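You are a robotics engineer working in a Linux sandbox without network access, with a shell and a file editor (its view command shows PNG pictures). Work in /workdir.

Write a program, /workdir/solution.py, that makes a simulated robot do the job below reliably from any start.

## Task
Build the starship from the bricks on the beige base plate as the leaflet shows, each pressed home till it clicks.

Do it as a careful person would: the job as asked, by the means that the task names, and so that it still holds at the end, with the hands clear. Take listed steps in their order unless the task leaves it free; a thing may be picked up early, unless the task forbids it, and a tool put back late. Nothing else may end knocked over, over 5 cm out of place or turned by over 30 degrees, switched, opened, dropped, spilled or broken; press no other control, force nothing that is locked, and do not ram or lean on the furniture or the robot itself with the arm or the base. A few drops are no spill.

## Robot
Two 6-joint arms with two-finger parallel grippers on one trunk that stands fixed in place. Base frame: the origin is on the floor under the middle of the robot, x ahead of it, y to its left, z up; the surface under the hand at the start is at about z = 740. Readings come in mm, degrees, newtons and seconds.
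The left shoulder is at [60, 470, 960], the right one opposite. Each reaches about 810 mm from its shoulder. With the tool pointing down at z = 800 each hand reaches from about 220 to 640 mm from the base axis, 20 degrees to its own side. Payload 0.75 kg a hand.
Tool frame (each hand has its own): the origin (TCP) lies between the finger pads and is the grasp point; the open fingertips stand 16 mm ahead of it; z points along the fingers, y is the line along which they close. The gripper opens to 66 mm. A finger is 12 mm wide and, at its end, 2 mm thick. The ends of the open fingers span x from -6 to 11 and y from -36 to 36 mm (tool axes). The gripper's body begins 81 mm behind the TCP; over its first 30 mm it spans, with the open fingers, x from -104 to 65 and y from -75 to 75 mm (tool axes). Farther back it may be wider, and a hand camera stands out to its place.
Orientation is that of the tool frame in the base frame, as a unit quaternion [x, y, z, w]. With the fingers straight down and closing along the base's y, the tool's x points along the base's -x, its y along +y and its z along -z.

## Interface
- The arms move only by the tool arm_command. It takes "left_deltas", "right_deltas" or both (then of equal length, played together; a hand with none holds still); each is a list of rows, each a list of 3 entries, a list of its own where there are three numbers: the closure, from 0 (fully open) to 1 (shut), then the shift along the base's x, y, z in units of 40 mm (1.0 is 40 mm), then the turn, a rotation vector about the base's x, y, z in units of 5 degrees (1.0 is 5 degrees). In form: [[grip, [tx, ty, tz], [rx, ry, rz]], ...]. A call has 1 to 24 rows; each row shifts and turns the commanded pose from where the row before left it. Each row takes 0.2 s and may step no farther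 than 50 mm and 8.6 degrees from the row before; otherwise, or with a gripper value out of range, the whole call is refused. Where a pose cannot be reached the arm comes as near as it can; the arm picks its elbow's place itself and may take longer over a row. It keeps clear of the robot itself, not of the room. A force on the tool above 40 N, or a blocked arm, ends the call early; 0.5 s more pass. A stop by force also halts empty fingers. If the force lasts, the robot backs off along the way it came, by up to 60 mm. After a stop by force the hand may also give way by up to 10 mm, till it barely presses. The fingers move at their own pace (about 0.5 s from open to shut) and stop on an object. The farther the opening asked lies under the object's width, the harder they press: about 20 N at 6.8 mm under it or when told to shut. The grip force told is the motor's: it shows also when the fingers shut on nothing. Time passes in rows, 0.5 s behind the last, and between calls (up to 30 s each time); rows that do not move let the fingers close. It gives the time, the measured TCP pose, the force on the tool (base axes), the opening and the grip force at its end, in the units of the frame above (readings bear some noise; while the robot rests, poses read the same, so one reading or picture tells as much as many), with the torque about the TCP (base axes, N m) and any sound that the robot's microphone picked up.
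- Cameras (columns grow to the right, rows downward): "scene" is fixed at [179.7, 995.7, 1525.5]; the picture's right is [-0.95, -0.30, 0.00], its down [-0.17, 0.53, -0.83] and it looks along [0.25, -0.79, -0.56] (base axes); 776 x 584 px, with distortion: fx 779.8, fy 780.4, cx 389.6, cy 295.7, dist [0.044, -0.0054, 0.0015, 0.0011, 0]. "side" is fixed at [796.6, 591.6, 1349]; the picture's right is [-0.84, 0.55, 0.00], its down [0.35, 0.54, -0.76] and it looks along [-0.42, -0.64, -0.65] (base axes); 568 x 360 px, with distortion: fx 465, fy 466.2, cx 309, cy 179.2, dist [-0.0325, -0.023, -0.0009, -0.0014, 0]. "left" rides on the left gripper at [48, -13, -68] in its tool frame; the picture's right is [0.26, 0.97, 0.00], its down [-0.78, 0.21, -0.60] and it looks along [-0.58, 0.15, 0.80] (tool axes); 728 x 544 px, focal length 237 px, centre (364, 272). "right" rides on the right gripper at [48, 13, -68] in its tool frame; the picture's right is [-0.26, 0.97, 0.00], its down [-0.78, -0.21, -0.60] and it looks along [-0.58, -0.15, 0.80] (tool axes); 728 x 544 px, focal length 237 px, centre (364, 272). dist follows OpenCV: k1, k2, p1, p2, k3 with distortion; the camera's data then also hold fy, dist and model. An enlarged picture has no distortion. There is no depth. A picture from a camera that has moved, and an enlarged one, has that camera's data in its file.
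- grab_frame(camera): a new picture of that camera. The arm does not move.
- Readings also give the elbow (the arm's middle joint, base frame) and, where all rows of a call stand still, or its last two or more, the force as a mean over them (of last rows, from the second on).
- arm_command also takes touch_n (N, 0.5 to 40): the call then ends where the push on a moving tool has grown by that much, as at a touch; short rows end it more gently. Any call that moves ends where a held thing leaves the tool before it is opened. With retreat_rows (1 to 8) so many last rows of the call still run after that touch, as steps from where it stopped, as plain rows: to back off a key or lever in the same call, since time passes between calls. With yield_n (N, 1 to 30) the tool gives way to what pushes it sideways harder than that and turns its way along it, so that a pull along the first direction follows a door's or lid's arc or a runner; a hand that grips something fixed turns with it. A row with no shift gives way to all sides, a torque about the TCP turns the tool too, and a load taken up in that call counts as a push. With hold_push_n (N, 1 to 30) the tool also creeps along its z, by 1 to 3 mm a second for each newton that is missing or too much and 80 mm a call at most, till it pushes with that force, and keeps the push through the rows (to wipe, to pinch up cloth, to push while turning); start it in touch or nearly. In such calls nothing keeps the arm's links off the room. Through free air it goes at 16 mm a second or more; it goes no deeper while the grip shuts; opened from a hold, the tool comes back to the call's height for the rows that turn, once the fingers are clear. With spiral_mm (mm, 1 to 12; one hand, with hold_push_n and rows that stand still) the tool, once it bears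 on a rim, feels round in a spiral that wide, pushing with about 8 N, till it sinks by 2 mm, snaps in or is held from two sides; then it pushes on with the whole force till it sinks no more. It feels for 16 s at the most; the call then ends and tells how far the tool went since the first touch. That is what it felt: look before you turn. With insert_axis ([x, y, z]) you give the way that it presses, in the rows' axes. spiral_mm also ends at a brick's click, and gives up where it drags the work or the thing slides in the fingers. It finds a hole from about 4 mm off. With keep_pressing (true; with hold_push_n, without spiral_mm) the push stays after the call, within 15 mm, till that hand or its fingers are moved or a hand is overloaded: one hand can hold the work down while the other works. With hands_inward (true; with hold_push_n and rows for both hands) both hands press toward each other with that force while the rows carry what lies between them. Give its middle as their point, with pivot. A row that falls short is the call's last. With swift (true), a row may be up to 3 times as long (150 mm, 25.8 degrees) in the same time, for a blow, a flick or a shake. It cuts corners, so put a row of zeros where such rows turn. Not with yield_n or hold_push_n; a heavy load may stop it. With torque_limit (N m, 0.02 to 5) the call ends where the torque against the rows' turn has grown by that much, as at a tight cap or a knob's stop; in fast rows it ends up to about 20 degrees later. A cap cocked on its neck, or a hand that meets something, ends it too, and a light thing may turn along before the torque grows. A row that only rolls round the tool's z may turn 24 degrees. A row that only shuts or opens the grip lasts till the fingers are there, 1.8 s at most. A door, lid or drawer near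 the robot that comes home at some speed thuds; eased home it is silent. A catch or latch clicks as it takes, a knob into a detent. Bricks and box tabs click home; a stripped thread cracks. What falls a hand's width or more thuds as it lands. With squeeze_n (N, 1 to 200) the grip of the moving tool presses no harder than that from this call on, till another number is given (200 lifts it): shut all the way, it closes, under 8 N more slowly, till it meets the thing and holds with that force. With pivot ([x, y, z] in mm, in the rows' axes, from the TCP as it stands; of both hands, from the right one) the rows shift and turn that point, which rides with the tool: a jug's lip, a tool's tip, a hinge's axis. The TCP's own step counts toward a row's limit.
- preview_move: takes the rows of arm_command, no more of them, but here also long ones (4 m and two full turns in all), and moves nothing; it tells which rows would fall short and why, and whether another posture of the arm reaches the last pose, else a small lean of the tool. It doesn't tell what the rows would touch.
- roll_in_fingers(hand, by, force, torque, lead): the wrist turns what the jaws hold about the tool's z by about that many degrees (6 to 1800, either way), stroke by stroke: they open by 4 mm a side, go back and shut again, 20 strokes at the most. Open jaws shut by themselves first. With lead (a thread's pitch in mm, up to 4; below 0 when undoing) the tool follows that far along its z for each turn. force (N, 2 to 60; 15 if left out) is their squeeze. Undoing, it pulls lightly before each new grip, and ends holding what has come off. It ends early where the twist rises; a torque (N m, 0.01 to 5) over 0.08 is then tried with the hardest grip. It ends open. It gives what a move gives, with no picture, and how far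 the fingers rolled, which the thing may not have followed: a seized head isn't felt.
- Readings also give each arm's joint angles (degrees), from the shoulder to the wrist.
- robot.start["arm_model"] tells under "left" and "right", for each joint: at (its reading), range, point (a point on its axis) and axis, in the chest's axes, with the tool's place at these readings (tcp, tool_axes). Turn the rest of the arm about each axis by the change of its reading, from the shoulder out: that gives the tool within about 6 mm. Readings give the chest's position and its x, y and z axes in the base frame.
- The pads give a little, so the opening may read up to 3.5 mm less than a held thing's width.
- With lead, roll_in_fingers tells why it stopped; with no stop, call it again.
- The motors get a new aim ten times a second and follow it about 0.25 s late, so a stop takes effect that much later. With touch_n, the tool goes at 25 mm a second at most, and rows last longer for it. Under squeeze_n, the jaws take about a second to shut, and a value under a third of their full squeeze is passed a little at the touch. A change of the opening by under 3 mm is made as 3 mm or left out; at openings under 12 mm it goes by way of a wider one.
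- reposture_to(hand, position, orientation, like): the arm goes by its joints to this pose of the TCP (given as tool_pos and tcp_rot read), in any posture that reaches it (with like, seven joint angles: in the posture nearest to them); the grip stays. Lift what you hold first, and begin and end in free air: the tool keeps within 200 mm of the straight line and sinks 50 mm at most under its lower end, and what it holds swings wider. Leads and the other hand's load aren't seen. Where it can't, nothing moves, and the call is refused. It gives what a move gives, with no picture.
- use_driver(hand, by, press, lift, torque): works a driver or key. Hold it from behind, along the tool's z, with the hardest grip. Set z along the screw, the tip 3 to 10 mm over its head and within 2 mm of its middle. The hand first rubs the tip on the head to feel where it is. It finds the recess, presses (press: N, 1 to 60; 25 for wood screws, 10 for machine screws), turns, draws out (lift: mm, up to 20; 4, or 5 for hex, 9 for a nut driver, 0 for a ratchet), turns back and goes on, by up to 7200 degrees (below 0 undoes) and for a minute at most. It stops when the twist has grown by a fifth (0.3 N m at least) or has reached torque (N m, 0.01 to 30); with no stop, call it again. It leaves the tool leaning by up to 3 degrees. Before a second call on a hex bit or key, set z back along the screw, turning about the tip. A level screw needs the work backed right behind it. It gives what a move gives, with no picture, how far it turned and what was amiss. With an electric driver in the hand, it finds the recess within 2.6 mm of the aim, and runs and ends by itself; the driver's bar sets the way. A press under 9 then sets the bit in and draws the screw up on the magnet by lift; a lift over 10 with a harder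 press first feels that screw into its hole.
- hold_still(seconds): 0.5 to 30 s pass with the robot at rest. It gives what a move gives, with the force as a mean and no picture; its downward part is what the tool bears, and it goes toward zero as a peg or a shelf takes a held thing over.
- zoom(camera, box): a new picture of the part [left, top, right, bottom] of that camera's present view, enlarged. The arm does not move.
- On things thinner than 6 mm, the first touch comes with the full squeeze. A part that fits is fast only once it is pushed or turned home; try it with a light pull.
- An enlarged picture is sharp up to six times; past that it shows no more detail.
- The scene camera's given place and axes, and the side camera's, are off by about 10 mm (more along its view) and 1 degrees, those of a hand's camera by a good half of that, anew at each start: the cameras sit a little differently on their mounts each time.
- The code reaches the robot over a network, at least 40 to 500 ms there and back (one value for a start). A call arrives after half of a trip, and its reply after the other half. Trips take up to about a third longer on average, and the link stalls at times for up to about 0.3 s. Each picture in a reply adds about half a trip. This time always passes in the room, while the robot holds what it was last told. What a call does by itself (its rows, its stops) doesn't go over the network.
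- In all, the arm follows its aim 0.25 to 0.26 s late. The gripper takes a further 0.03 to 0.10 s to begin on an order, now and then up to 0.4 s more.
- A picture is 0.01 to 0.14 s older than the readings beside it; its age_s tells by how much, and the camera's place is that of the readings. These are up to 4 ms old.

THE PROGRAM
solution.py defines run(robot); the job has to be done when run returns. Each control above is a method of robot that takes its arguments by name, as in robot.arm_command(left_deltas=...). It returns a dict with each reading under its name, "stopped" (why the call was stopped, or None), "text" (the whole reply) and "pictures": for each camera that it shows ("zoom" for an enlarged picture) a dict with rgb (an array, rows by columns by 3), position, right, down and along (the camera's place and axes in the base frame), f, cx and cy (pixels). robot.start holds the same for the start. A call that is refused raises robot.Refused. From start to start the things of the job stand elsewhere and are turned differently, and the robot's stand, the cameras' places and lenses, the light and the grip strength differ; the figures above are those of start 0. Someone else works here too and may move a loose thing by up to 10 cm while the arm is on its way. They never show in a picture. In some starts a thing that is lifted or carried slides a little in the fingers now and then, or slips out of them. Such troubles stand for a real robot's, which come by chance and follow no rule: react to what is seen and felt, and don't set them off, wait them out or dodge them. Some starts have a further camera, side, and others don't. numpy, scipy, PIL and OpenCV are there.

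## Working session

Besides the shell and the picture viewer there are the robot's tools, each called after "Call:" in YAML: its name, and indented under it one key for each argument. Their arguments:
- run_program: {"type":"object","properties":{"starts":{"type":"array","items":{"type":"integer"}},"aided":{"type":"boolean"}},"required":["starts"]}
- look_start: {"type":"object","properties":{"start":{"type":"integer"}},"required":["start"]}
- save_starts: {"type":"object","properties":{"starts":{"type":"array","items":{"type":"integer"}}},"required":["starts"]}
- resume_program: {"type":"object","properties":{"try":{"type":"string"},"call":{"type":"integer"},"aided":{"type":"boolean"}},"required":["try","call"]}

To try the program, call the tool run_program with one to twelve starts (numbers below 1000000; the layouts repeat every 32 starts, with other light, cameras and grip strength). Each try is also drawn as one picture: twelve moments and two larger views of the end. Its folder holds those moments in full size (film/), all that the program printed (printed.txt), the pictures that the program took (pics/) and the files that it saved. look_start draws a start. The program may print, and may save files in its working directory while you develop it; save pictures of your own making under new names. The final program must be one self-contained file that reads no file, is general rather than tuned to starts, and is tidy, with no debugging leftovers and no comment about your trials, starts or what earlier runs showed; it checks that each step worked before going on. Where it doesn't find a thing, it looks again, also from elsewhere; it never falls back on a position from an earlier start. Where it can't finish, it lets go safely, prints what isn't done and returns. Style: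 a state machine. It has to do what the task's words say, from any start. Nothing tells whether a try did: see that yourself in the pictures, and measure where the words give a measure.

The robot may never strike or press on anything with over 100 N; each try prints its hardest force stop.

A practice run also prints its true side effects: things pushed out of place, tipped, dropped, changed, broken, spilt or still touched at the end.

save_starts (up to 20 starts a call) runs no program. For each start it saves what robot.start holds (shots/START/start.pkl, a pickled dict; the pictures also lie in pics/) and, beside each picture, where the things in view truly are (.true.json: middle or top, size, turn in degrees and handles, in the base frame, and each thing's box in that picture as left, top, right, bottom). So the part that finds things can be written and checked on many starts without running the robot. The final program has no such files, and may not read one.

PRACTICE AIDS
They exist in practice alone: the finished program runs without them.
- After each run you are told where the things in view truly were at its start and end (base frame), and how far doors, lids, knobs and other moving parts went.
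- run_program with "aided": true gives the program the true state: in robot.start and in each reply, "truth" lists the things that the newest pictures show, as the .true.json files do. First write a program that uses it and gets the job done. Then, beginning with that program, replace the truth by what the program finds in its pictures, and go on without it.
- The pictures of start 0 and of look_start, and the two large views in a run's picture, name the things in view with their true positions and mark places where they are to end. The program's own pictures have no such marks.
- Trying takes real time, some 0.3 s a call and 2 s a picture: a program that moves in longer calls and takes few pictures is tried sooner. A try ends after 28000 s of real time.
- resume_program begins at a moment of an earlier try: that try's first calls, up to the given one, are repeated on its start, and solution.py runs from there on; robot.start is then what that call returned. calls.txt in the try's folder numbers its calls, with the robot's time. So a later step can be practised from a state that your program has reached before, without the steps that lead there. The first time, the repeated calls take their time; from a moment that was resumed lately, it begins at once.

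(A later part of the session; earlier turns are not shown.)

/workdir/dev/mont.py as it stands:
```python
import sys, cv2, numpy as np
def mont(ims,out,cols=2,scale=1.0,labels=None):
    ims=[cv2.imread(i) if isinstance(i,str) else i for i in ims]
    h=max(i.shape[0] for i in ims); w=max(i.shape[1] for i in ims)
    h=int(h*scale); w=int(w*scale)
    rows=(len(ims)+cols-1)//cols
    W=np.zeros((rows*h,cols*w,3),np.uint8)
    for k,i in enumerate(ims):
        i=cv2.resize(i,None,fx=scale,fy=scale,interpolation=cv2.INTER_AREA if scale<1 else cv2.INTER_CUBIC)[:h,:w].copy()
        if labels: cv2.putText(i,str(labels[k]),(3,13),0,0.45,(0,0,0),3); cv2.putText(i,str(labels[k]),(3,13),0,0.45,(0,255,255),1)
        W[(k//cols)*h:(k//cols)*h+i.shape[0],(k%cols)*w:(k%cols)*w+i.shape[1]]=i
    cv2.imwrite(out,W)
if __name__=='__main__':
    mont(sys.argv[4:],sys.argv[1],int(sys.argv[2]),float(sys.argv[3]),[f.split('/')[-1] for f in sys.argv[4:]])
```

Call:
run_program:
  starts: [0,6,13]
  aided: true

```text
start 0: the program ran to its end; ended at 289 s after 252 calls; force stops 0; side effects: courier is still touched; courier is still touched; picture: runs/011_start0/film.png
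truly, at the start (base frame, mm): beige base plate middle [450.0, 104.0, 751.0], turned 63.0 degrees; dark grey two-by-four brick middle [354.0, -260.0, 755.0], turned -74.0 degrees; dark grey two-by-four brick middle [499.0, -225.0, 755.0], turned 4.0 degrees; white two-by-three sloped brick middle [582.0, -1.0, 755.0], turned -33.0 degrees; white two-by-four brick middle [325.0, 52.0, 751.0], turned 133.0 degrees; white two-by-four brick middle [303.0, -51.0, 746.0], turned 133.0 degrees; red two-by-two sloped brick middle [432.0, 213.0, 755.0], turned 6.0 degrees; red two-by-two sloped brick middle [335.0, -333.0, 746.0], turned 66.0 degrees; grey two-by-six brick middle [548.0, -109.0, 755.0], turned -44.0 degrees; grey two-by-six brick middle [483.0, 220.0, 755.0], turned 87.0 degrees; black two-by-two brick middle [427.0, 271.0, 755.0], turned -90.0 degrees; white two-by-three brick middle [283.0, -154.0, 746.0], turned 157.0 degrees; white two-by-two sloped brick middle [472.0, -32.0, 755.0], turned 172.0 degrees; black round brick middle [468.0, -151.0, 755.0], turned 102.0 degrees; black round brick middle [458.0, 268.0, 755.0], turned 19.0 degrees; red two-by-four brick middle [304.0, 151.0, 746.0], turned -113.0 degrees
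truly, at the end (base frame, mm): beige base plate middle [290.0, 122.0, 840.0], turned -22.0 degrees; dark grey two-by-four brick middle [355.0, -264.0, 753.0], turned -74.0 degrees; dark grey two-by-four brick middle [499.0, -225.0, 755.0], turned 4.0 degrees; white two-by-three sloped brick middle [582.0, -1.0, 755.0], turned -33.0 degrees; white two-by-four brick middle [326.0, 52.0, 751.0], turned 133.0 degrees; white two-by-four brick middle [265.0, 151.0, 844.0], turned 68.0 degrees; red two-by-two sloped brick middle [299.0, 145.0, 843.0], turned -112.0 degrees; red two-by-two sloped brick middle [335.0, -333.0, 746.0], turned 66.0 degrees; grey two-by-six brick middle [548.0, -109.0, 755.0], turned -44.0 degrees; grey two-by-six brick middle [483.0, 220.0, 755.0], turned 87.0 degrees; black two-by-two brick middle [428.0, 271.0, 755.0], turned -90.0 degrees; white two-by-three brick middle [283.0, -154.0, 746.0], turned 157.0 degrees; white two-by-two sloped brick middle [472.0, -32.0, 755.0], turned 172.0 degrees; black round brick middle [468.0, -151.0, 755.0], turned 102.0 degrees; black round brick middle [458.0, 268.0, 755.0], turned 18.0 degrees; red two-by-four brick middle [304.0, 151.0, 746.0], turned -113.0 degrees

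start 6: the program ran to its end; ended at 307 s after 312 calls; force stops 0; side effects: none; picture: runs/011_start6/film.png
truly, at the start (base frame, mm): beige base plate middle [462.0, -41.0, 751.0], turned -88.0 degrees; dark grey two-by-four brick middle [351.0, 30.0, 755.0], turned 168.0 degrees; dark grey two-by-four brick middle [304.0, -25.0, 746.0], turned 137.0 degrees; white two-by-three sloped brick middle [282.0, -96.0, 746.0], turned -95.0 degrees; white two-by-four brick middle [429.0, -128.0, 755.0], turned 148.0 degrees; white two-by-four brick middle [577.0, -314.0, 755.0], turned 68.0 degrees; red two-by-two sloped brick middle [429.0, 124.0, 755.0], turned -92.0 degrees; red two-by-two sloped brick middle [569.0, -98.0, 755.0], turned 144.0 degrees; grey two-by-six brick middle [500.0, -217.0, 755.0], turned 46.0 degrees; grey two-by-six brick middle [488.0, 145.0, 755.0], turned 2.0 degrees; black two-by-two brick middle [427.0, 171.0, 755.0], turned -90.0 degrees; white two-by-three brick middle [425.0, -338.0, 755.0], turned -131.0 degrees; white two-by-two sloped brick middle [297.0, 237.0, 746.0], turned -52.0 degrees; black round brick middle [446.0, -421.0, 746.0], turned 35.0 degrees; black round brick middle [480.0, 188.0, 755.0], turned 95.0 degrees; red two-by-four brick middle [515.0, 318.0, 746.0], turned -69.0 degrees
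truly, at the end (base frame, mm): beige base plate middle [459.0, -45.0, 751.0], turned -88.0 degrees; dark grey two-by-four brick middle [436.0, -78.0, 758.0], turned -178.0 degrees; dark grey two-by-four brick middle [434.0, -46.0, 759.0], turned 2.0 degrees; white two-by-three sloped brick middle [437.0, -14.0, 760.0], turned -173.0 degrees; white two-by-four brick middle [484.0, -76.0, 758.0], turned -178.0 degrees; white two-by-four brick middle [577.0, -314.0, 755.0], turned 68.0 degrees; red two-by-two sloped brick middle [429.0, 124.0, 755.0], turned -92.0 degrees; red two-by-two sloped brick middle [569.0, -98.0, 755.0], turned 144.0 degrees; grey two-by-six brick middle [500.0, -217.0, 755.0], turned 46.0 degrees; grey two-by-six brick middle [488.0, 145.0, 755.0], turned 2.0 degrees; black two-by-two brick middle [427.0, 171.0, 755.0], turned -90.0 degrees; white two-by-three brick middle [425.0, -338.0, 755.0], turned -131.0 degrees; white two-by-two sloped brick middle [297.0, 237.0, 746.0], turned -52.0 degrees; black round brick middle [446.0, -421.0, 746.0], turned 35.0 degrees; black round brick middle [480.0, 188.0, 755.0], turned 95.0 degrees; red two-by-four brick middle [515.0, 318.0, 746.0], turned -69.0 degrees

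start 13: the program ran to its end; ended at 390 s after 333 calls; force stops 0; side effects: none; picture: runs/011_start13/film.png
truly, at the start (base frame, mm): beige base plate middle [467.0, -60.0, 751.0], turned -102.0 degrees; dark grey two-by-four brick middle [340.0, -38.0, 755.0], turned -11.0 degrees; dark grey two-by-four brick middle [636.0, 65.0, 746.0], turned 90.0 degrees; white two-by-three sloped brick middle [287.0, -265.0, 746.0], turned -47.0 degrees; white two-by-four brick middle [530.0, -251.0, 755.0], turned 87.0 degrees; white two-by-four brick middle [585.0, -178.0, 755.0], turned 82.0 degrees; red two-by-two sloped brick middle [429.0, 124.0, 755.0], turned -92.0 degrees; red two-by-two sloped brick middle [281.0, -216.0, 746.0], turned -19.0 degrees; grey two-by-six brick middle [303.0, -119.0, 746.0], turned -85.0 degrees; grey two-by-six brick middle [483.0, 120.0, 755.0], turned 87.0 degrees; black two-by-two brick middle [427.0, 171.0, 755.0], turned -90.0 degrees; white two-by-three brick middle [533.0, -307.0, 755.0], turned -31.0 degrees; white two-by-two sloped brick middle [517.0, 160.0, 755.0], turned -99.0 degrees; black round brick middle [324.0, -386.0, 746.0], turned -85.0 degrees; black round brick middle [480.0, 188.0, 755.0], turned 95.0 degrees; red two-by-four brick middle [554.0, 40.0, 755.0], turned -175.0 degrees
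truly, at the end (base frame, mm): beige base plate middle [478.0, -59.0, 751.0], turned -102.0 degrees; dark grey two-by-four brick middle [505.0, -86.0, 760.0], turned 78.0 degrees; dark grey two-by-four brick middle [636.0, 65.0, 746.0], turned 90.0 degrees; white two-by-three sloped brick middle [474.0, -78.0, 758.0], turned 77.0 degrees; white two-by-four brick middle [446.0, -72.0, 760.0], turned 78.0 degrees; white two-by-four brick middle [585.0, -178.0, 755.0], turned 82.0 degrees; red two-by-two sloped brick middle [429.0, 124.0, 755.0], turned -92.0 degrees; red two-by-two sloped brick middle [516.0, -42.0, 759.0], turned 78.0 degrees; grey two-by-six brick middle [303.0, -119.0, 746.0], turned -85.0 degrees; grey two-by-six brick middle [483.0, 120.0, 755.0], turned 87.0 degrees; black two-by-two brick middle [427.0, 171.0, 755.0], turned -90.0 degrees; white two-by-three brick middle [533.0, -307.0, 755.0], turned -31.0 degrees; white two-by-two sloped brick middle [517.0, 160.0, 755.0], turned -99.0 degrees; black round brick middle [324.0, -386.0, 746.0], turned -85.0 degrees; black round brick middle [481.0, 188.0, 755.0], turned 95.0 degrees; red two-by-four brick middle [554.0, 40.0, 755.0], turned -175.0 degrees
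```

```bash
cd /workdir && for s in 0 6; do echo == $s; grep -v -E 'view|finger|spot' runs/011_start$s/log.txt | sed -E 's/ +/ /g' | cut -c1-170 | head -70; done
```

```text
== 0
[44] plate [454.64 99.08 752.2 ] 62.986834120605614 [450.0, 104.0, 751.0] 63.0
[44] ==== tilt 0
[47] brick white two-by-four brick share 0.91 0.95 [ 3.17 -5.14 -1.1 ] tilt 0.4 t 0.1
[51] settle [2.2 2. 0.3] [ 0.16 -0.11 -0.15 0.18 -0.24 0.13]
[52] gripped F [1.2, -2.2, -0.1] M [0.05, 0.08, 0.01] w 14.8 19.9 t 66.2
[56] high 0.78 0.82 slip [ 0.51 -0.12 1.64] plate [-0.18 -0.51 0.08 -0.07] off [-1.37 0.9 33.79 -0.68 -0.03 -0.03] F [0.7, -1.2, 2.9]
[58] low 0.84 0.85 slip [-0.02 0.03 0.02] plate [ 0.17 0.08 -0.25 0. ] off [-1.41 1.25 6.81 0.37 0.23 0.22] F [-4.3, 5.2, 1.4]
[59] settle [4.5 1. ] [-0.31 0.55 0.22 0.31 0.29 0.11]
[60] hover 0.84 0.84 slip [-0.02 0.01 0.06] plate [ 0.03 -0.01 0.22 0.02] off [ 0.42 -0.72 2.86 -0.4 -0.38 -0.17] F [-1.5, 1.5, 1.3]
[62] light 0.82 0.85 slip [ 0.02 -0.02 -0.07] plate [-0.3 0.1 -0.16 -0.02] off [-0.86 -0.54 1.7 -0.16 -0.1 -0.11] F [0.4, 0.0, 6.0]
[64] push18 0.83 0.85 slip [-0.02 0.02 -0.12] plate [ 0.04 0.12 0.07 -0.01] off [-0.85 -0.58 1.59 0.18 0.06 -0.2 ] F [6.2, -5.9, 13.9]
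[66] push30 0.31 0.84 slip [ 2.02 -1.32 -3.53] plate [-0.41 0.5 -0.09 0.05] off [-4.17 -1.27 0.49 0.27 -0.51 -0.23] F [5.7, -6.3, 21.3]
[69] low 0.30 0.83 slip [-0.08 0.01 -0.34] plate [-0.23 0.04 -0. 0.05] off [-0.88 0.04 4.19 -0.3 -0.22 0.26] F [-5.4, 5.1, 1.9]
[70] settle [1.6 1. ] [-0.15 -0.13 -0.83 0.51 0.27 0.34]
[71] hover 0.32 0.84 slip [0.11 0.5 0.02] plate [-0.18 0.03 -0.13 -0.03] off [0.03 0.52 4.34 2.76 0.25 0.62] F [1.2, -1.5, 0.2]
[73] light 0.34 0.85 slip [ 0.33 0.75 -0.64] plate [ 0.04 0.2 -0.15 -0. ] off [-1.83 1.85 1.52 7.53 0.98 2.59] F [2.7, -1.4, 5.9]
[75] push18 0.42 0.85 slip [ 1.89 -1.43 -4.43] plate [0.05 0.1 0.1 0. ] off [-3.72 0.47 5.74 4.99 2.4 0.52] F [3.9, -4.4, 18.0]
[77] push30 0.45 0.84 slip [-0.27 -0.37 -0.96] plate [ 0.17 0.09 0.12 -0.01] off [-3.44 0.1 6.61 4.3 -0.99 -0.64] F [0.2, -1.1, 29.1]
[80] low 0.46 0.24 slip [ 0.49 -0.64 -1.19] plate [ 2.56 0.33 -0.27 1.41] off [-1.13 -0.86 9.14 -6.28 -1.86 -1.58] F [-4.8, 5.2, 6.8]
[92] settle [7.4 6.8 7.1 7.1 7.1 7.1 7.3 7.4 7.5 7.5 7.7 7.5 7.9] [-1.09 4.15 -5.02 0.04 1.02 0.24]
[93] hover 0.44 0.49 slip [-0.08 0.05 -0.1 ] plate [-2.87 1.99 0.72 1.87] off [ 5.22 -3.06 8.55 0.63 -0.04 -2.06] F [-8.7, 8.1, 21.1]
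[95] light 0.42 0.69 slip [ 0.11 -0.1 -0.19] plate [ 0.16 -0.3 -0.47 -0.06] off [ 5.19 -3.52 8.23 1.55 -0.08 -2.03] F [-2.1, 1.7, 20.9]
[97] push18 0.44 0.70 slip [ 0.05 -0.04 -0.08] plate [ 0.08 -0.15 -0.03 0.01] off [ 5.12 -3.55 8.31 1.26 -0.06 -2.06] F [-6.1, 5.8, 26.3]
[99] push30 0.46 0.70 slip [-0. 0.02 -0.01] plate [0.12 0.06 0.12 0.01] off [ 5.11 -3.55 8.26 1.38 -0.17 -2.11] F [-5.3, 5.0, 38.4]
[102] low 0.42 0.74 slip [ 0.15 -0.11 -0.17] plate [-0.13 -0.24 -0.1 -0. ] off [13.41 -5.23 29.43 -1.52 -2.26 0.21] F [5.9, -7.7, -2.5]
[114] settle [33.5 44. 34.8 38.5 34.1 31.5 22.7 25.7 21.5 13.2 13.9 12.7 10.3] [-4.01 4.2 -6.09 0.88 0.52 -0.08]
[115] hover 0.46 0.70 slip [ 0.15 -0.15 -0.36] plate [ 0.03 -0.04 -0.02 0.02] off [ 4.93 -2.48 9.8 -1.6 -0.9 0.1 ] F [4.7, -4.9, -1.2]
[117] light 0.46 0.71 slip [-0.25 0.19 0.41] plate [ 0.02 0.11 -0.06 0.02] off [ 6.27 -2.87 9.31 -0.39 -1.65 0.06] F [0.7, -0.8, 0.4]
[119] push18 0.46 0.71 slip [ 0.32 -0.18 -0.51] plate [ 0.23 -0.11 0.08 -0.02] off [ 5.6 -2.64 8.49 -0.96 -0.72 0.17] F [3.9, -4.1, 11.1]
[121] push30 0.45 0.70 slip [ 0.06 0.01 -0.1 ] plate [-0.01 0.1 0.1 -0.02] off [ 5.49 -2.66 8.47 -0.77 -0.76 0.26] F [5.2, -4.8, 21.6]
[125] after 0.38 0.84 [-2.49 -3.29 10.01 0.92 -2.03 -0.04]
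[126] ==== tilt 0
[129] brick red two-by-two sloped brick share 0.83 0.83 [ 3.25 -5.48 2.64] tilt 3.1 t 0.1
[139] settle [7.7 7.9 7.6 7.6 7.4 7.4 7.3 7.1 6.8] [ 1.99 -1.06 6.6 -0.87 -1.77 -0.1 ]
[140] gripped F [2.2, -2.2, 0.3] M [0.08, 0.11, 0.01] w 15.1 20.3 t 159.9
[144] high 0.34 0.63 slip [-1.18 0.21 0.43] plate [ 0.29 -0.21 0.18 -0.03] off [-6.53 3.29 19.88 -0.29 2.04 1.86] F [1.1, -0.3, 1.8]
[146] low 0.42 0.18 slip [-0.18 -0.97 -0.53] plate [ 1.21 -1.72 0.21 -0. ] off [-0.62 -0.54 7.05 3.07 5.1 0.76] F [-5.5, 4.6, 5.5]
[158] settle [5.2 3.9 4.1 4.1 4. 4.1 4.1 4.1 4.1 4.2 4.2 4.3 4.3] [-2.03 1. -2.31 -1.95 -2.41 -0.27]
[159] hover 0.42 0.17 slip [-0.69 0.25 -0.22] plate [-1.9 0.08 -0.02 -0.04] off [ 5.24 0.37 6.19 2.86 4.7 -0.53] F [-4.8, 4.1, 18.1]
[161] light 0.72 0.49 slip [-2.72 0.67 2.07] plate [-0.65 -1.25 -0.23 2.25] off [ 7.71 3.32 3.47 -0.59 2.64 -3.99] F [-4.5, 4.3, 17.4]
[163] push18 0.66 0.49 slip [-1.01 0.84 2.24] plate [ 0.07 0.04 0.03 -0. ] off [ 8.81 4.08 1.25 0.07 4.94 -3.83] F [-1.4, 1.3, 25.7]
[165] push30 0.76 0.49 slip [-0.35 -0.08 -0.45] plate [ 0.07 0.08 0.07 -0.02] off [ 9.14 3.96 1.66 -0.28 2.11 -3.61] F [-1.1, 1.7, 35.3]
[168] low 0.82 0.51 slip [-0.36 0.03 0.28] plate [ 3.55 -0.23 0.15 -0.1 ] off [-3.52 1.48 3.73 -0.38 -0.24 -1.1 ] F [5.7, -4.6, -3.0]
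[180] settle [5.5 2.8 1.4 1.6 1.2 3. 1.2 1.2 1.3 1.3 1.9 2. 1.9] [-0.5 -0.42 1.32 2.16 -0.23 -0.01]
[181] hover 0.80 0.77 slip [ 0.12 0.02 -0.22] plate [ 0.78 0.17 -0.27 0.86] off [-0.74 0.58 2.11 -1.49 -1.88 -0.42] F [-3.6, 3.6, 2.9]
[183] light 0.78 0.78 slip [-0.03 0.06 0.06] plate [ 0.21 -0.1 0.04 0. ] off [-0.71 0.62 1.73 -1.27 -1.62 -0.14] F [-5.4, 4.7, 16.3]
[185] push18 0.76 0.78 slip [ 0.1 -0.1 -0.14] plate [-0.01 0.07 0.2 0. ] off [-0.81 0.54 1.8 -2.02 -1.69 -0.52] F [-1.6, 1.1, 24.1]
[187] push30 0.77 0.78 slip [ 0.05 -0.07 -0.08] plate [ 0.08 0.11 0.12 -0. ] off [-0.88 0.48 1.85 -2.44 -1.65 -0.84] F [1.6, -1.8, 36.6]
[190] low 0.69 0.76 slip [-0.16 0.12 -0.49] plate [ 0.45 -0.14 -0.46 -0.01] off [-0.43 0.52 2.45 0.07 -3.71 1.63] F [-4.2, 4.3, 6.7]
[202] settle [2.5 2.3 2.2 2.1 2.2 2.2 2. 2. 2.4 2.2 2.1 2.1 2.1] [-0.48 -0.09 1.25 2.05 2.3 0.1 ]
[203] hover 0.67 0.79 slip [-1.49 0.79 1.99] plate [-0.07 -0.11 0.01 -0.33] off [ 1.66 0.71 0. 0.25 -4.27 -0.01] F [-0.5, -0.1, 5.8]
[205] light 0.68 0.78 slip [-0.48 0.19 0.65] plate [ 0.3 -0.14 0.07 -0.01] off [ 2.15 0.89 -0.8 0.82 -4.56 0.08] F [-5.7, 5.6, 17.1]
[207] push18 0.68 0.77 slip [-0.5 0.23 0.65] plate [ 0.01 0.07 0.05 -0.01] off [ 2.66 1.13 -1.57 0.92 -4.59 -0.12] F [1.9, -1.4, 25.6]
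[209] push30 0.66 0.76 slip [-0.45 0.21 0.58] plate [ 0.07 0.05 0.08 -0. ] off [ 3.1 1.34 -2.25 0.85 -4.77 -0.27] F [-2.6, 2.3, 34.2]
[212] low 0.62 0.49 slip [-0.49 0.21 0.64] plate [-1.12 2.84 0.19 0.06] off [ 3.38 1.39 -3.6 1.07 0.37 0.18] F [-4.7, 4.7, 3.3]
[224] settle [8.6 4.5 3.2 1.8 2.8 2.7 2.5 1.8 1.5 1.5 1.2 1.2 1.2] [ 0.04 0.35 0.29 -0.65 -1.99 0.11]
[225] hover 0.63 0.51 slip [-0.15 0.06 0.2 ] plate [-3.85 -0.79 5.41 -1.04] off [ 3.64 1.41 -2.77 3.38 1.78 0.97] F [-2.7, 2.4, 0.0]
[227] light 0.66 0.38 slip [ 0.18 -0.04 -0.22] plate [-2.2 0.91 1.78 0.18] off [ 4.16 3.74 -9.81 3.47 4.5 0.69] F [0.4, -0.2, 3.8]
[229] push18 0.66 0.42 slip [ 0.56 -0.27 -1.05] plate [ 0.09 0.54 -4.3 0.01] off [ 3.54 2.35 -6.17 1.07 -0.61 0.52] F [4.1, -3.3, 17.3]
[231] push30 0.67 0.66 slip [ 0.31 -0.13 -0.53] plate [ 1.03 0.85 -3.28 0. ] off [ 2.65 1.17 -2.86 -0.85 -2.44 0.39] F [3.7, -4.1, 26.4]
[235] after 0.17 0.12 [-14.41 8.34 -0.57 -2.51 -2.42 -1.11]
[236] ==== tilt 0
[239] brick black two-by-two brick share 0.28 0.28 [13.59 -6.92 5.65] tilt 7.5 t 0.1
[240] ==== tilt 25
[243] brick white two-by-two sloped brick share 0.41 0.46 [ -1.55 -11.26 -5.1 ] tilt 2.9 t 0.1
[244] ==== tilt 0
[247] brick black round brick share 0.24 0.29 [ -4.71 -15.62 3.87] tilt 9.1 t 0.1
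[248] ==== tilt 0
[251] brick red two-by-four brick share 0.30 0.31 [ -0.18 -12.83 -1.11] tilt 7.3 t 0.1
== 6
[44] plate [468.4 -43.34 752.2 ] 1.6326676849355228 [462.0, -41.0, 751.0] 2.0
[44] ==== tilt 0
[47] brick dark grey two-by-four brick share 0.80 0.81 [ 7.42 -2.38 -2.01] tilt 0.4 t 0.1
[49] settle [0.5] [-0.08 -0.6 -0.18 -0.11 -0.09 -0.13]
[50] gripped F [-4.4, -6.7, 2.8] M [0.14, -0.08, 0.01] w 14.4 33.1 t 57.3
[54] high 0.75 0.79 slip [0.06 0.61 0.4 ] plate [ 0.18 -0.6 -0.83 -0.08] off [ 0.42 2.38 37.58 0.49 -0.1 0.15] F [0.6, 1.7, 2.2]
[56] low 0.74 0.82 slip [0. 0.02 0.03] plate [0.07 0.08 0.02 0.03] off [ 0.99 0.5 9.16 0.26 -0.19 -0.14] F [1.0, 1.0, 2.4]
[58] settle [6.2 1.2 0.8] [-0.18 0.25 0.64 -0.01 -0.07 0.11]
[59] hover 0.73 0.82 slip [ 0.03 0.01 -0.11] plate [-0.18 -0.02 -0.26 0.02] off [ 0.33 -0.23 2.96 -0.05 -0.22 -0.18] F [0.7, 0.6, -0.3]
[61] light 0.71 0.82 slip [-0.07 -0.02 0.1 ] plate [ 0.26 -0.18 0.14 -0.01] off [ 0.73 -0.37 1.59 -0.03 0.45 -0.27] F [0.3, 0.0, 1.5]
[63] push18 0.72 0.82 slip [ 0.01 0. -0.05] plate [ 0.19 -0.01 -0.15 -0.01] off [ 0.69 -0.47 1.53 0.21 0.59 -0.34] F [4.8, 5.0, 15.5]
[65] push30 0.71 0.82 slip [-0.03 0.01 -0.82] plate [-0.09 -0.27 0.07 0.01] off [ 0.73 -0.47 1.49 0.47 0.64 -0.37] F [-1.2, -1.0, 26.6]
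[68] low 0.73 0.80 slip [ 0.03 -0. -0.03] plate [-0.25 0.46 -0.16 0.03] off [ 2.62 2.2 10.49 0.27 -0.51 -0.2 ] F [7.3, 5.9, -3.0]
[69] settle [8.8 0.5] [-0.25 0.1 -0.12 0.41 -0.16 0.27]
[70] hover 0.72 0.81 slip [-0.04 0.01 0. ] plate [-0.09 -0.03 0.33 -0.06] off [ 0.22 -0.22 2.96 -0.35 0.27 -0.14] F [-1.7, -1.1, 2.1]
[72] light 0.70 0.81 slip [ 0.02 -0. 0.01] plate [ 0.16 -0.12 -0.15 0.02] off [-0.43 -0.18 1.52 -0.4 0.5 -0.2 ] F [-3.3, -3.2, 3.2]
[74] push18 0.70 0.81 slip [-0.02 -0.01 -0. ] plate [ 0.1 -0.07 -0.1 -0.01] off [-0.43 -0.19 1.46 -0.3 0.28 -0.19] F [4.8, 2.6, 16.4]
[76] push30 0.70 0.81 slip [ 0. 0. -0.11] plate [ 0.12 -0.07 -0.06 0.02] off [-0.43 -0.2 1.45 -0.36 0.29 -0.24] F [-1.8, -1.4, 27.4]
[79] low 0.77 0.81 slip [ 0.06 0. -0.09] plate [-0.25 -0.03 0.32 0.04] off [ 1.8 1.93 11.33 0.16 -0.41 0.13] F [7.6, 8.4, -2.0]
[91] settle [9. 2.5 2.5 1.6 2. 2.2 2. 3.3 1.9 1.4 1.7 1.9 1.8] [-0.41 -0.3 -1.59 0.97 -0.46 0.17]
[92] hover 0.74 0.80 slip [-0.03 0. 0.02] plate [-0.13 0.12 -0.07 -0.02] off [ 0.67 0. 4.96 -1.11 0.72 -0.16] F [-0.2, -1.1, -1.5]
[94] light 0.72 0.81 slip [-0.02 -0.01 0.03] plate [-0.2 0.03 0.04 0. ] off [-0.16 -1.11 2.93 -1.16 0.75 -0.2 ] F [-2.7, -3.7, 2.0]
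[96] push18 0.72 0.82 slip [-0. 0.01 -0.02] plate [ 0.29 -0.11 -0. -0.06] off [-0.51 -1.46 1.67 -1.06 0.65 -0.18] F [-1.2, 0.4, 11.8]
[98] push30 0.73 0.81 slip [ 0.01 0.03 -0.17] plate [ 0.09 -0.07 -0.03 0.04] off [-0.54 -1.52 1.54 0.02 0.6 -0.21] F [1.7, 1.6, 25.1]
[101] low 0.75 0.80 slip [ 0.02 -0. -0.03] plate [-0.29 0.3 -0.18 0.02] off [ 0.99 -1.08 9.27 0.19 0.07 -0.3 ] F [2.0, 1.0, -3.0]
[113] settle [6.4 4.7 3.7 1.8 2.2 1.8 2.1 2.1 3. 1.5 1.6 1.9 1.9] [-0.87 -0.58 -1.18 -0.56 0.07 -0.11]
[114] hover 0.75 0.81 slip [-0.01 -0.01 0. ] plate [ 0.02 -0.05 0.35 0.01] off [0.8 0.58 4.2 0.34 0.09 0.09] F [-0.2, 0.2, -0.6]
[116] light 0.70 0.79 slip [-0.04 0. 0.04] plate [-0.16 -0.29 -0.32 -0.02] off [ 0.38 -0.04 2.28 0.25 -0.01 0.09] F [2.2, 0.7, 2.6]
[118] push18 0.71 0.80 slip [-0.01 -0.01 0.02] plate [-0.03 -0.53 0.23 0.15] off [ 0.11 0.01 1.01 0.07 0.19 -0.1 ] F [-0.5, -1.6, 15.2]
[119] reply {'heard': 'click'}
[120] push30 0.71 0.81 slip [ 0.02 0. -0.17] plate [-0.3 -0.26 -0.35 -0. ] off [ 0.11 0.01 -0.15 -0.22 0.63 -0.15] F [3.2, 3.4, 25.6]
[124] after 0.83 0.82 [-0.01 -0.01 -0.1 0.26 -0.05 -0.03]
[125] ==== tilt 0
[128] brick dark grey two-by-four brick share 0.87 0.97 [ 3.8 -2.79 -2.14] tilt 1.3 t 0.1
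[130] settle [0.7] [ 0.74 0.75 -0.01 0.25 -0.12 0.14]
[131] gripped F [2.3, 1.1, 6.9] M [-0.17, 0.1, 0.0] w 14.4 33.3 t 132.8
[135] high 0.78 0.80 slip [0.01 1.04 0.05] plate [ 0.11 -0.02 -0.1 0.07] off [-0.73 0.17 32.7 -0.72 0.44 -0.56] F [1.0, 0.6, 2.2]
[137] low 0.75 0.78 slip [ 0.03 0.05 -0.1 ] plate [-0.17 -0.15 0.05 -0.05] off [-1.51 -0.51 5.23 0.36 -0.14 0.24] F [1.4, 1.6, 2.2]
[140] settle [3. 1.2 1.1 0.9] [-0.53 -0.03 0.01 -0.62 0.78 0.2 ]
[141] hover 0.70 0.74 slip [-0.02 0.01 0.02] plate [-0.19 -0.02 0.06 0.03] off [ 0.43 -0.04 3.34 0.65 -0.85 -0.15] F [3.5, 3.9, -1.0]
[143] light 0.73 0.76 slip [ 0.02 -0.02 0.04] plate [ 0.15 0.11 -0.08 -0. ] off [-0.34 -1.25 1.61 0.55 -0.39 -0.22] F [4.1, 4.0, 7.3]
[145] push18 0.73 0.77 slip [ 0. 0. -0.02] plate [ 0.06 -0.04 0.05 -0. ] off [-0.33 -1.32 1.51 0.83 -0.06 -0.34] F [6.9, 6.7, 15.5]
[147] push30 0.76 0.77 slip [-0.02 0. -0.08] plate [ 0.18 -0.13 -0.06 -0. ] off [-0.32 -1.32 1.49 0.87 -0.19 -0.34] F [7.2, 8.0, 28.9]
[150] low 0.69 0.74 slip [-0.03 -0.01 -0.09] plate [-0.11 -0.04 0.05 0.01] off [-0.44 -1.02 4.96 -0.12 0.12 -0.12] F [-6.4, -8.0, 1.8]
[152] settle [2.4 3.9 0.6] [-0.29 -0.12 0.37 -0.25 0.24 0.13]
[153] hover 0.72 0.75 slip [ 0.05 0.02 -0.1 ] plate [-0.21 -0.11 0.13 0.01] off [ 0.36 -0.04 2.85 0.22 -0.29 -0.04] F [4.4, 5.2, -0.1]
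[155] light 0.73 0.77 slip [-0.02 -0.03 0.09] plate [ 0.07 0.21 -0.4 -0.01] off [-0.2 -1.04 1.55 0.16 -0.05 -0.14] F [3.6, 3.4, 8.5]
[157] push18 0.73 0.78 slip [-0. 0.01 -0.03] plate [-0.01 -0.1 0.05 0. ] off [-0.2 -1.05 1.54 0.31 0.02 -0.18] F [1.1, 1.0, 14.2]
[159] push30 0.76 0.79 slip [-0.01 0.01 -0.06] plate [ 0.12 -0.12 -0.06 0. ] off [-0.21 -1.1 1.48 0.57 0.1 -0.28] F [0.1, 0.0, 27.1]
[162] low 0.75 0.80 slip [ 0.01 -0. -0.08] plate [-0.13 0.05 0.3 -0. ] off [-1.43 -0.54 4.83 -0.11 -0.16 0.11] F [-6.3, -6.6, -0.1]
[165] settle [2.7 3.2 1.5 1. ] [ 0.64 -0.05 0.3 0.26 0.3 0.02]
[166] hover 0.72 0.79 slip [-0.01 -0. 0.03] plate [-0.02 0.25 -0.12 0.01] off [-0.66 -0.24 3.08 -0.18 -0.23 -0.05] F [-2.8, -3.7, -1.0]
[168] light 0.78 0.80 slip [-0. -0.01 0.07] plate [-0.03 -0.15 -0.04 -0.02] off [-0.89 -0.73 1.57 -0.27 -0.17 -0.16] F [1.3, 0.8, 6.1]
[170] push18 0.75 0.79 slip [-0.02 -0.01 0.02] plate [ 0.15 -0.05 -0.14 0.02] off [-0.88 -0.81 1.49 -0.05 0.03 -0.43] F [3.4, 3.3, 15.4]
[172] push30 0.75 0.79 slip [ 0.02 0.01 -0.1 ] plate [ 0.16 -0.07 -0.05 -0. ] off [-0.92 -0.84 1.49 0.25 -0.01 -0.41] F [5.4, 5.7, 29.1]
[175] low 0.74 0.76 slip [-0.01 -0. 0.01] plate [-0.23 0.45 0.42 -0.01] off [-0.41 -0.4 7.11 -0.22 0.13 -0.05] F [-6.7, -7.8, 1.2]
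[183] settle [4. 2.5 2.6 2.5 2.4 2.1 2.2 2.7 0.8] [ 0.49 -0.15 0.24 -0.08 0.25 0.05]
[184] hover 0.74 0.79 slip [ 0.03 0.02 -0.08] plate [-0.09 -0.4 -0.09 0.02] off [-0.48 0.37 3.18 0.08 -0.27 -0.02] F [6.2, 6.3, -1.5]
[186] light 0.77 0.80 slip [-0.01 -0.01 0.05] plate [-0.08 0.07 -0.08 0. ] off [-1.15 -0.6 1.6 -0.11 -0.14 -0.1 ] F [0.8, 1.6, 2.5]
[188] push18 0.76 0.80 slip [-0.02 -0.01 0.03] plate [ 0.09 0.08 -0.06 -0.01] off [-1.14 -0.68 1.49 0.12 0.09 -0.35] F [4.3, 4.2, 14.5]
[190] push30 0.75 0.79 slip [ 0.02 -0. -0.05] plate [ 0.18 0.07 -0.24 0.01] off [-1.17 -0.7 1.5 0.27 0.08 -0.38] F [8.5, 8.0, 29.1]
[194] after 0.86 0.79 [-1.4 -0.47 1.48 0.93 -0.01 -0.36]
[195] ==== tilt 5
[198] brick white two-by-three sloped brick share 0.66 0.72 [ 4.68 -1.67 -0.89] tilt 8.7 t 0.1
[203] settle [1.3 1.5 1.5 0.8] [-0.11 -0.46 -0.76 0.01 0.31 0.15]
[204] gripped F [2.2, 4.4, -0.7] M [-0.12, 0.08, 0.02] w 14.4 32.8 t 202.8
[208] high 0.63 0.80 slip [ 0.23 0.34 -1.76] plate [-0.29 0.03 0.39 0.05] off [-2.56 -1.27 29.22 1.23 1.5 0.53] F [3.0, 2.0, 1.6]
[210] low 0.68 0.79 slip [-0.08 -0.03 0.12] plate [ 0.2 -0.07 -0.45 0. ] off [-1.05 -0.37 4.17 -0.48 -0. -0.37] F [-7.0, -9.5, 0.8]
[222] settle [1.9 1.3 1.4 1.7 1.7 1.9 2.1 1.3 1.2 1.3 1.4 1.5 1.5] [ 0.36 -0.42 -1.22 0.28 0.3 -0.08]
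[223] hover 0.68 0.80 slip [-0. 0.03 -0.05] plate [-0.1 -0.11 0.06 0.01] off [-0.34 0.3 4.47 -0.38 -0.03 0.23] F [1.1, 3.2, -1.2]
```

```bash
cd /workdir && for s in 6 13; do echo == $s; grep -E 'brick|light|push|click|after' runs/011_start$s/log.txt | sed -E 's/ +/ /g; s/plate \[[^]]*\] //' | cut -c1-130 | awk -v s=$s '(s==13||NR>30)' | grep -v push18; done
```

```text
== 6
[225] light 0.60 0.80 slip [-0.65 -0.24 0.93] off [ 0.25 -0.14 3.05 -2.24 0.28 -0.93] F [-3.2, -4.3, 5.6]
[229] push30 0.68 0.79 slip [-0.24 -0.01 -1.09] off [ 1.33 -0.51 1.48 -0.89 0.32 -1.68] F [8.4, 9.5, 26.0]
[236] light 0.68 0.79 slip [ 0.01 -0.01 -0.04] off [-2.15 -0.19 1.64 0.81 0.03 -0.05] F [1.3, 2.7, 5.6]
[240] push30 0.66 0.79 slip [-0.08 0. -0.59] off [-2.17 -0.12 1.49 -0.66 0.12 -0.01] F [7.9, 10.1, 27.9]
[247] light 0.66 0.80 slip [-0.01 0.01 -0. ] off [-1.03 -0.54 1.53 -0.27 0.25 -0.2 ] F [-6.6, -8.1, 3.7]
[251] push30 0.65 0.79 slip [-0.02 0.02 -0.06] off [-1.04 -0.57 1.45 -0.22 -0.06 0.03] F [9.2, 10.7, 29.3]
[269] light 0.67 0.80 slip [-0.04 -0.04 0.05] off [-1.49 -1.35 1.54 0.35 0.02 0.1 ] F [1.0, -0.2, 3.9]
[273] push30 0.66 0.79 slip [-0. -0. -0.04] off [-1.54 -1.38 1.51 0.12 -0.07 0.14] F [9.1, 10.4, 29.3]
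[277] after 0.69 0.81 [-1.43 -0.32 1.46 -0.88 -0.54 4.69]
[281] brick white two-by-four brick share 0.88 0.90 [ 6.93 -3.92 -2.07] tilt 0.2 t 0.1
[303] light 0.80 0.85 slip [ 0.01 -0. -0.02] off [ 0.01 -0.03 1.14 0.36 -1.04 0.15] F [-1.1, -0.4, 5.3]
[306] reply {'heard': 'click'}
[307] push30 0.77 0.86 slip [-0.05 0.01 -0.3 ] off [ 0.04 -0.03 -0.17 0.33 -0.56 0.09] F [6.8, 6.5, 28.8]
[311] after 0.84 0.87 [ 0. -0.09 -0.19 0.37 -0.24 0.08]
== 13
[47] brick dark grey two-by-four brick share 0.81 0.84 [-0.75 3.92 -2.98] tilt 1.2 t 0.1
[71] light 0.60 0.75 slip [-0.01 -0. 0.02] off [ 1.46 -2.76 1.13 0.13 0.28 0.05] F [-7.9, -6.0, 5.3]
[75] push30 0.58 0.75 slip [-0.01 -0.01 -0.29] off [ 1.48 -2.78 1.06 0.34 0.11 0.09] F [-2.5, -2.8, 28.1]
[86] light 0.57 0.76 slip [-0.01 0. 0.05] off [ 0.09 -0.94 1.08 0.27 0.2 0.2 ] F [-8.2, -7.5, 5.3]
[90] push30 0.56 0.75 slip [ 0.02 0.01 -0.04] off [ 0.05 -1.01 1.07 0.83 0.19 0.24] F [-9.0, -8.0, 28.2]
[101] light 0.57 0.76 slip [ 0.01 0.01 -0.03] off [ 0.08 -0.94 1.07 0.45 0.17 0.08] F [-4.0, -4.5, 5.6]
[105] push30 0.57 0.75 slip [ 0.01 0.01 -0.05] off [ 0.08 -0.95 1.04 0.76 0.13 0.09] F [-2.8, -2.8, 28.8]
[114] light 0.57 0.75 slip [-0.03 0. 0.03] off [ 1.54 -1.91 1.12 0.01 0.11 0.13] F [-4.3, -4.6, 4.6]
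[118] push30 0.56 0.74 slip [ 0.01 0.01 -0.04] off [ 1.59 -2. 1.07 0.79 0.28 0.25] F [-10.8, -9.1, 29.1]
[122] after 0.43 0.77 [ 0.48 -1.46 5.52 2.59 -3.22 0.52]
[126] brick white two-by-three sloped brick share 0.72 0.73 [-0.35 5.07 2.01] tilt 1.4 t 0.1
[151] light 0.57 0.67 slip [ 0.02 0.12 -0.02] off [-1.81 0.77 5.06 -0.8 -1.1 -0.67] F [-6.3, -5.3, 11.1]
[154] reply {'heard': 'click'}
[155] push30 0.54 0.66 slip [-1.23 -0.3 -1.97] off [ 0.06 -0.03 -0.01 -0.58 -5.87 -0.48] F [-5.0, -4.3, 26.4]
[159] after 0.30 0.19 [ 0.37 -1.86 -3.29 -5.9 -6.23 -1.12]
[163] brick white two-by-four brick share 0.85 0.94 [ 3.5 7.93 -1.03] tilt 0.3 t 0.1
[189] light 0.64 0.62 slip [-0.04 0.02 0.07] off [ 1.06 -2.2 1.38 0.79 -0.83 0.39] F [-7.1, -7.1, 6.7]
[193] push30 0.65 0.62 slip [-0.16 0.02 -1.58] off [ 1.03 -2.19 1.44 0.68 -0.2 0.28] F [-1.4, -2.4, 26.3]
[211] light 0.67 0.63 slip [ 0.03 0.06 -0.04] off [-0.36 -1.68 1.75 0.58 1.33 0.07] F [-5.4, -6.0, 5.7]
[215] push30 0.71 0.64 slip [ 0.01 0. -0.09] off [-0.35 -1.74 1.51 0.97 0.52 0.05] F [-2.5, -3.0, 29.8]
[227] light 0.66 0.62 slip [-0.01 -0. 0.05] off [ 1.09 -2.12 1.58 0.28 -0.35 -0.12] F [-4.8, -5.3, 6.5]
[231] push30 0.65 0.62 slip [ 0.03 0. -0.05] off [ 1.15 -2.17 1.45 0.79 -0.86 0.04] F [-3.7, -3.6, 30.0]
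[248] light 0.70 0.62 slip [-0.05 0.03 0.06] off [ 0.84 -2.1 2.01 -0.62 1.63 0.04] F [-7.2, -6.4, 6.2]
[252] push30 0.63 0.63 slip [-0.06 -0.04 0.1 ] off [ 0.89 -2.27 1.49 0.83 -1.11 0.34] F [-3.2, -4.3, 29.3]
[256] after 0.29 0.63 [-2.02 -3.73 5.03 -2.32 6.22 -0.18]
[260] brick red two-by-two sloped brick share 0.73 0.76 [ 1.81 3.79 -2.56] tilt 4.1 t 0.1
[274] light 0.71 0.65 slip [ 0.05 -0.08 -0.15] off [-0.63 -1.73 0.58 -0.9 0.86 -0.6 ] F [-8.7, -6.0, 7.0]
[278] push30 0.70 0.64 slip [-0.19 0.06 -0.28] off [-0.85 -1.63 0.64 -0.4 0.37 0.22] F [-5.0, -3.0, 25.2]
[290] light 0.68 0.62 slip [-0.02 -0.02 0.02] off [ 0.26 -1.29 0.6 0.29 0.05 0.24] F [-8.8, -7.8, 7.7]
[294] push30 0.66 0.62 slip [-0.02 -0.05 -0.21] off [ 0.33 -1.37 0.51 -0.85 0.08 -0.03] F [-0.6, 0.0, 30.0]
[302] light 0.69 0.65 slip [ 0.01 -0.01 -0.03] off [ 0.78 -1.96 0.56 0.69 0. 0.12] F [-8.8, -7.2, 4.2]
[306] push30 0.72 0.65 slip [-0.04 0.02 -0.01] off [ 0.85 -1.95 0.37 -0.61 0.79 0.1 ] F [9.7, 10.0, 25.7]
[324] light 0.72 0.64 slip [-0.01 0.01 0.02] off [ 0.43 -1.06 4.61 -2.3 -1.14 -0.13] F [-8.2, -7.5, 2.1]
[328] push30 0.69 0.64 slip [ 0.1 -0.01 -0.21] off [-1.22 -0.03 0.83 -2.32 -0.07 -0.2 ] F [2.0, 3.0, 22.9]
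[332] after 0.32 0.77 [-1.13 -1.31 -0.01 -1.66 3.9 -0.48]
```

```bash
cd /workdir && ls runs/011_start0/pics | sed -n '30,44p' | tr '\n' ' '; python3 dev/mont.py /tmp/a.png 3 0.75 runs/011_start0/pics/0{64,66,69}_zoom.png runs/011_start6/pics/{059,120,223}_zoom.png
```

```text
041_zoom.png 045_zoom.json 045_zoom.png 048_zoom.json 048_zoom.png 052_zoom.json 052_zoom.png 057_zoom.json 057_zoom.png 068_zoom.json 068_zoom.png 071_zoom.json 071_zoom.png 073_zoom.json 073_zoom.png [ WARN:0@0.009] global loadsave.cpp:275 findDecoder imread_('runs/011_start0/pics/064_zoom.png'): can't open/read file: check file path/integrity
[ WARN:0@0.009] global loadsave.cpp:275 findDecoder imread_('runs/011_start0/pics/066_zoom.png'): can't open/read file: check file path/integrity
[ WARN:0@0.009] global loadsave.cpp:275 findDecoder imread_('runs/011_start0/pics/069_zoom.png'): can't open/read file: check file path/integrity
[ WARN:0@0.010] global loadsave.cpp:275 findDecoder imread_('runs/011_start6/pics/059_zoom.png'): can't open/read file: check file path/integrity
[ WARN:0@0.010] global loadsave.cpp:275 findDecoder imread_('runs/011_start6/pics/120_zoom.png'): can't open/read file: check file path/integrity
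[ WARN:0@0.010] global loadsave.cpp:275 findDecoder imread_('runs/011_start6/pics/223_zoom.png'): can't open/read file: check file path/integrity
Traceback (most recent call last):
  File "/workdir/dev/mont.py", line 14, in <module>
    mont(sys.argv[4:],sys.argv[1],int(sys.argv[2]),float(sys.argv[3]),[f.split('/')[-1] for f in sys.argv[4:]])
    ~~~~^^^^^^^^^^^^^^^^^^^^^^^^^^^^^^^^^^^^^^^^^^^^^^^^^^^^^^^^^^^^^^^^^^^^^^^^^^^^^^^^^^^^^^^^^^^^^^^^^^^^^^^
  File "/workdir/dev/mont.py", line 4, in mont
    h=max(i.shape[0] for i in ims); w=max(i.shape[1] for i in ims)
  File "/workdir/dev/mont.py", line 4, in <genexpr>
    h=max(i.shape[0] for i in ims); w=max(i.shape[1] for i in ims)
          ^^^^^^^
AttributeError: 'NoneType' object has no attribute 'shape'
```

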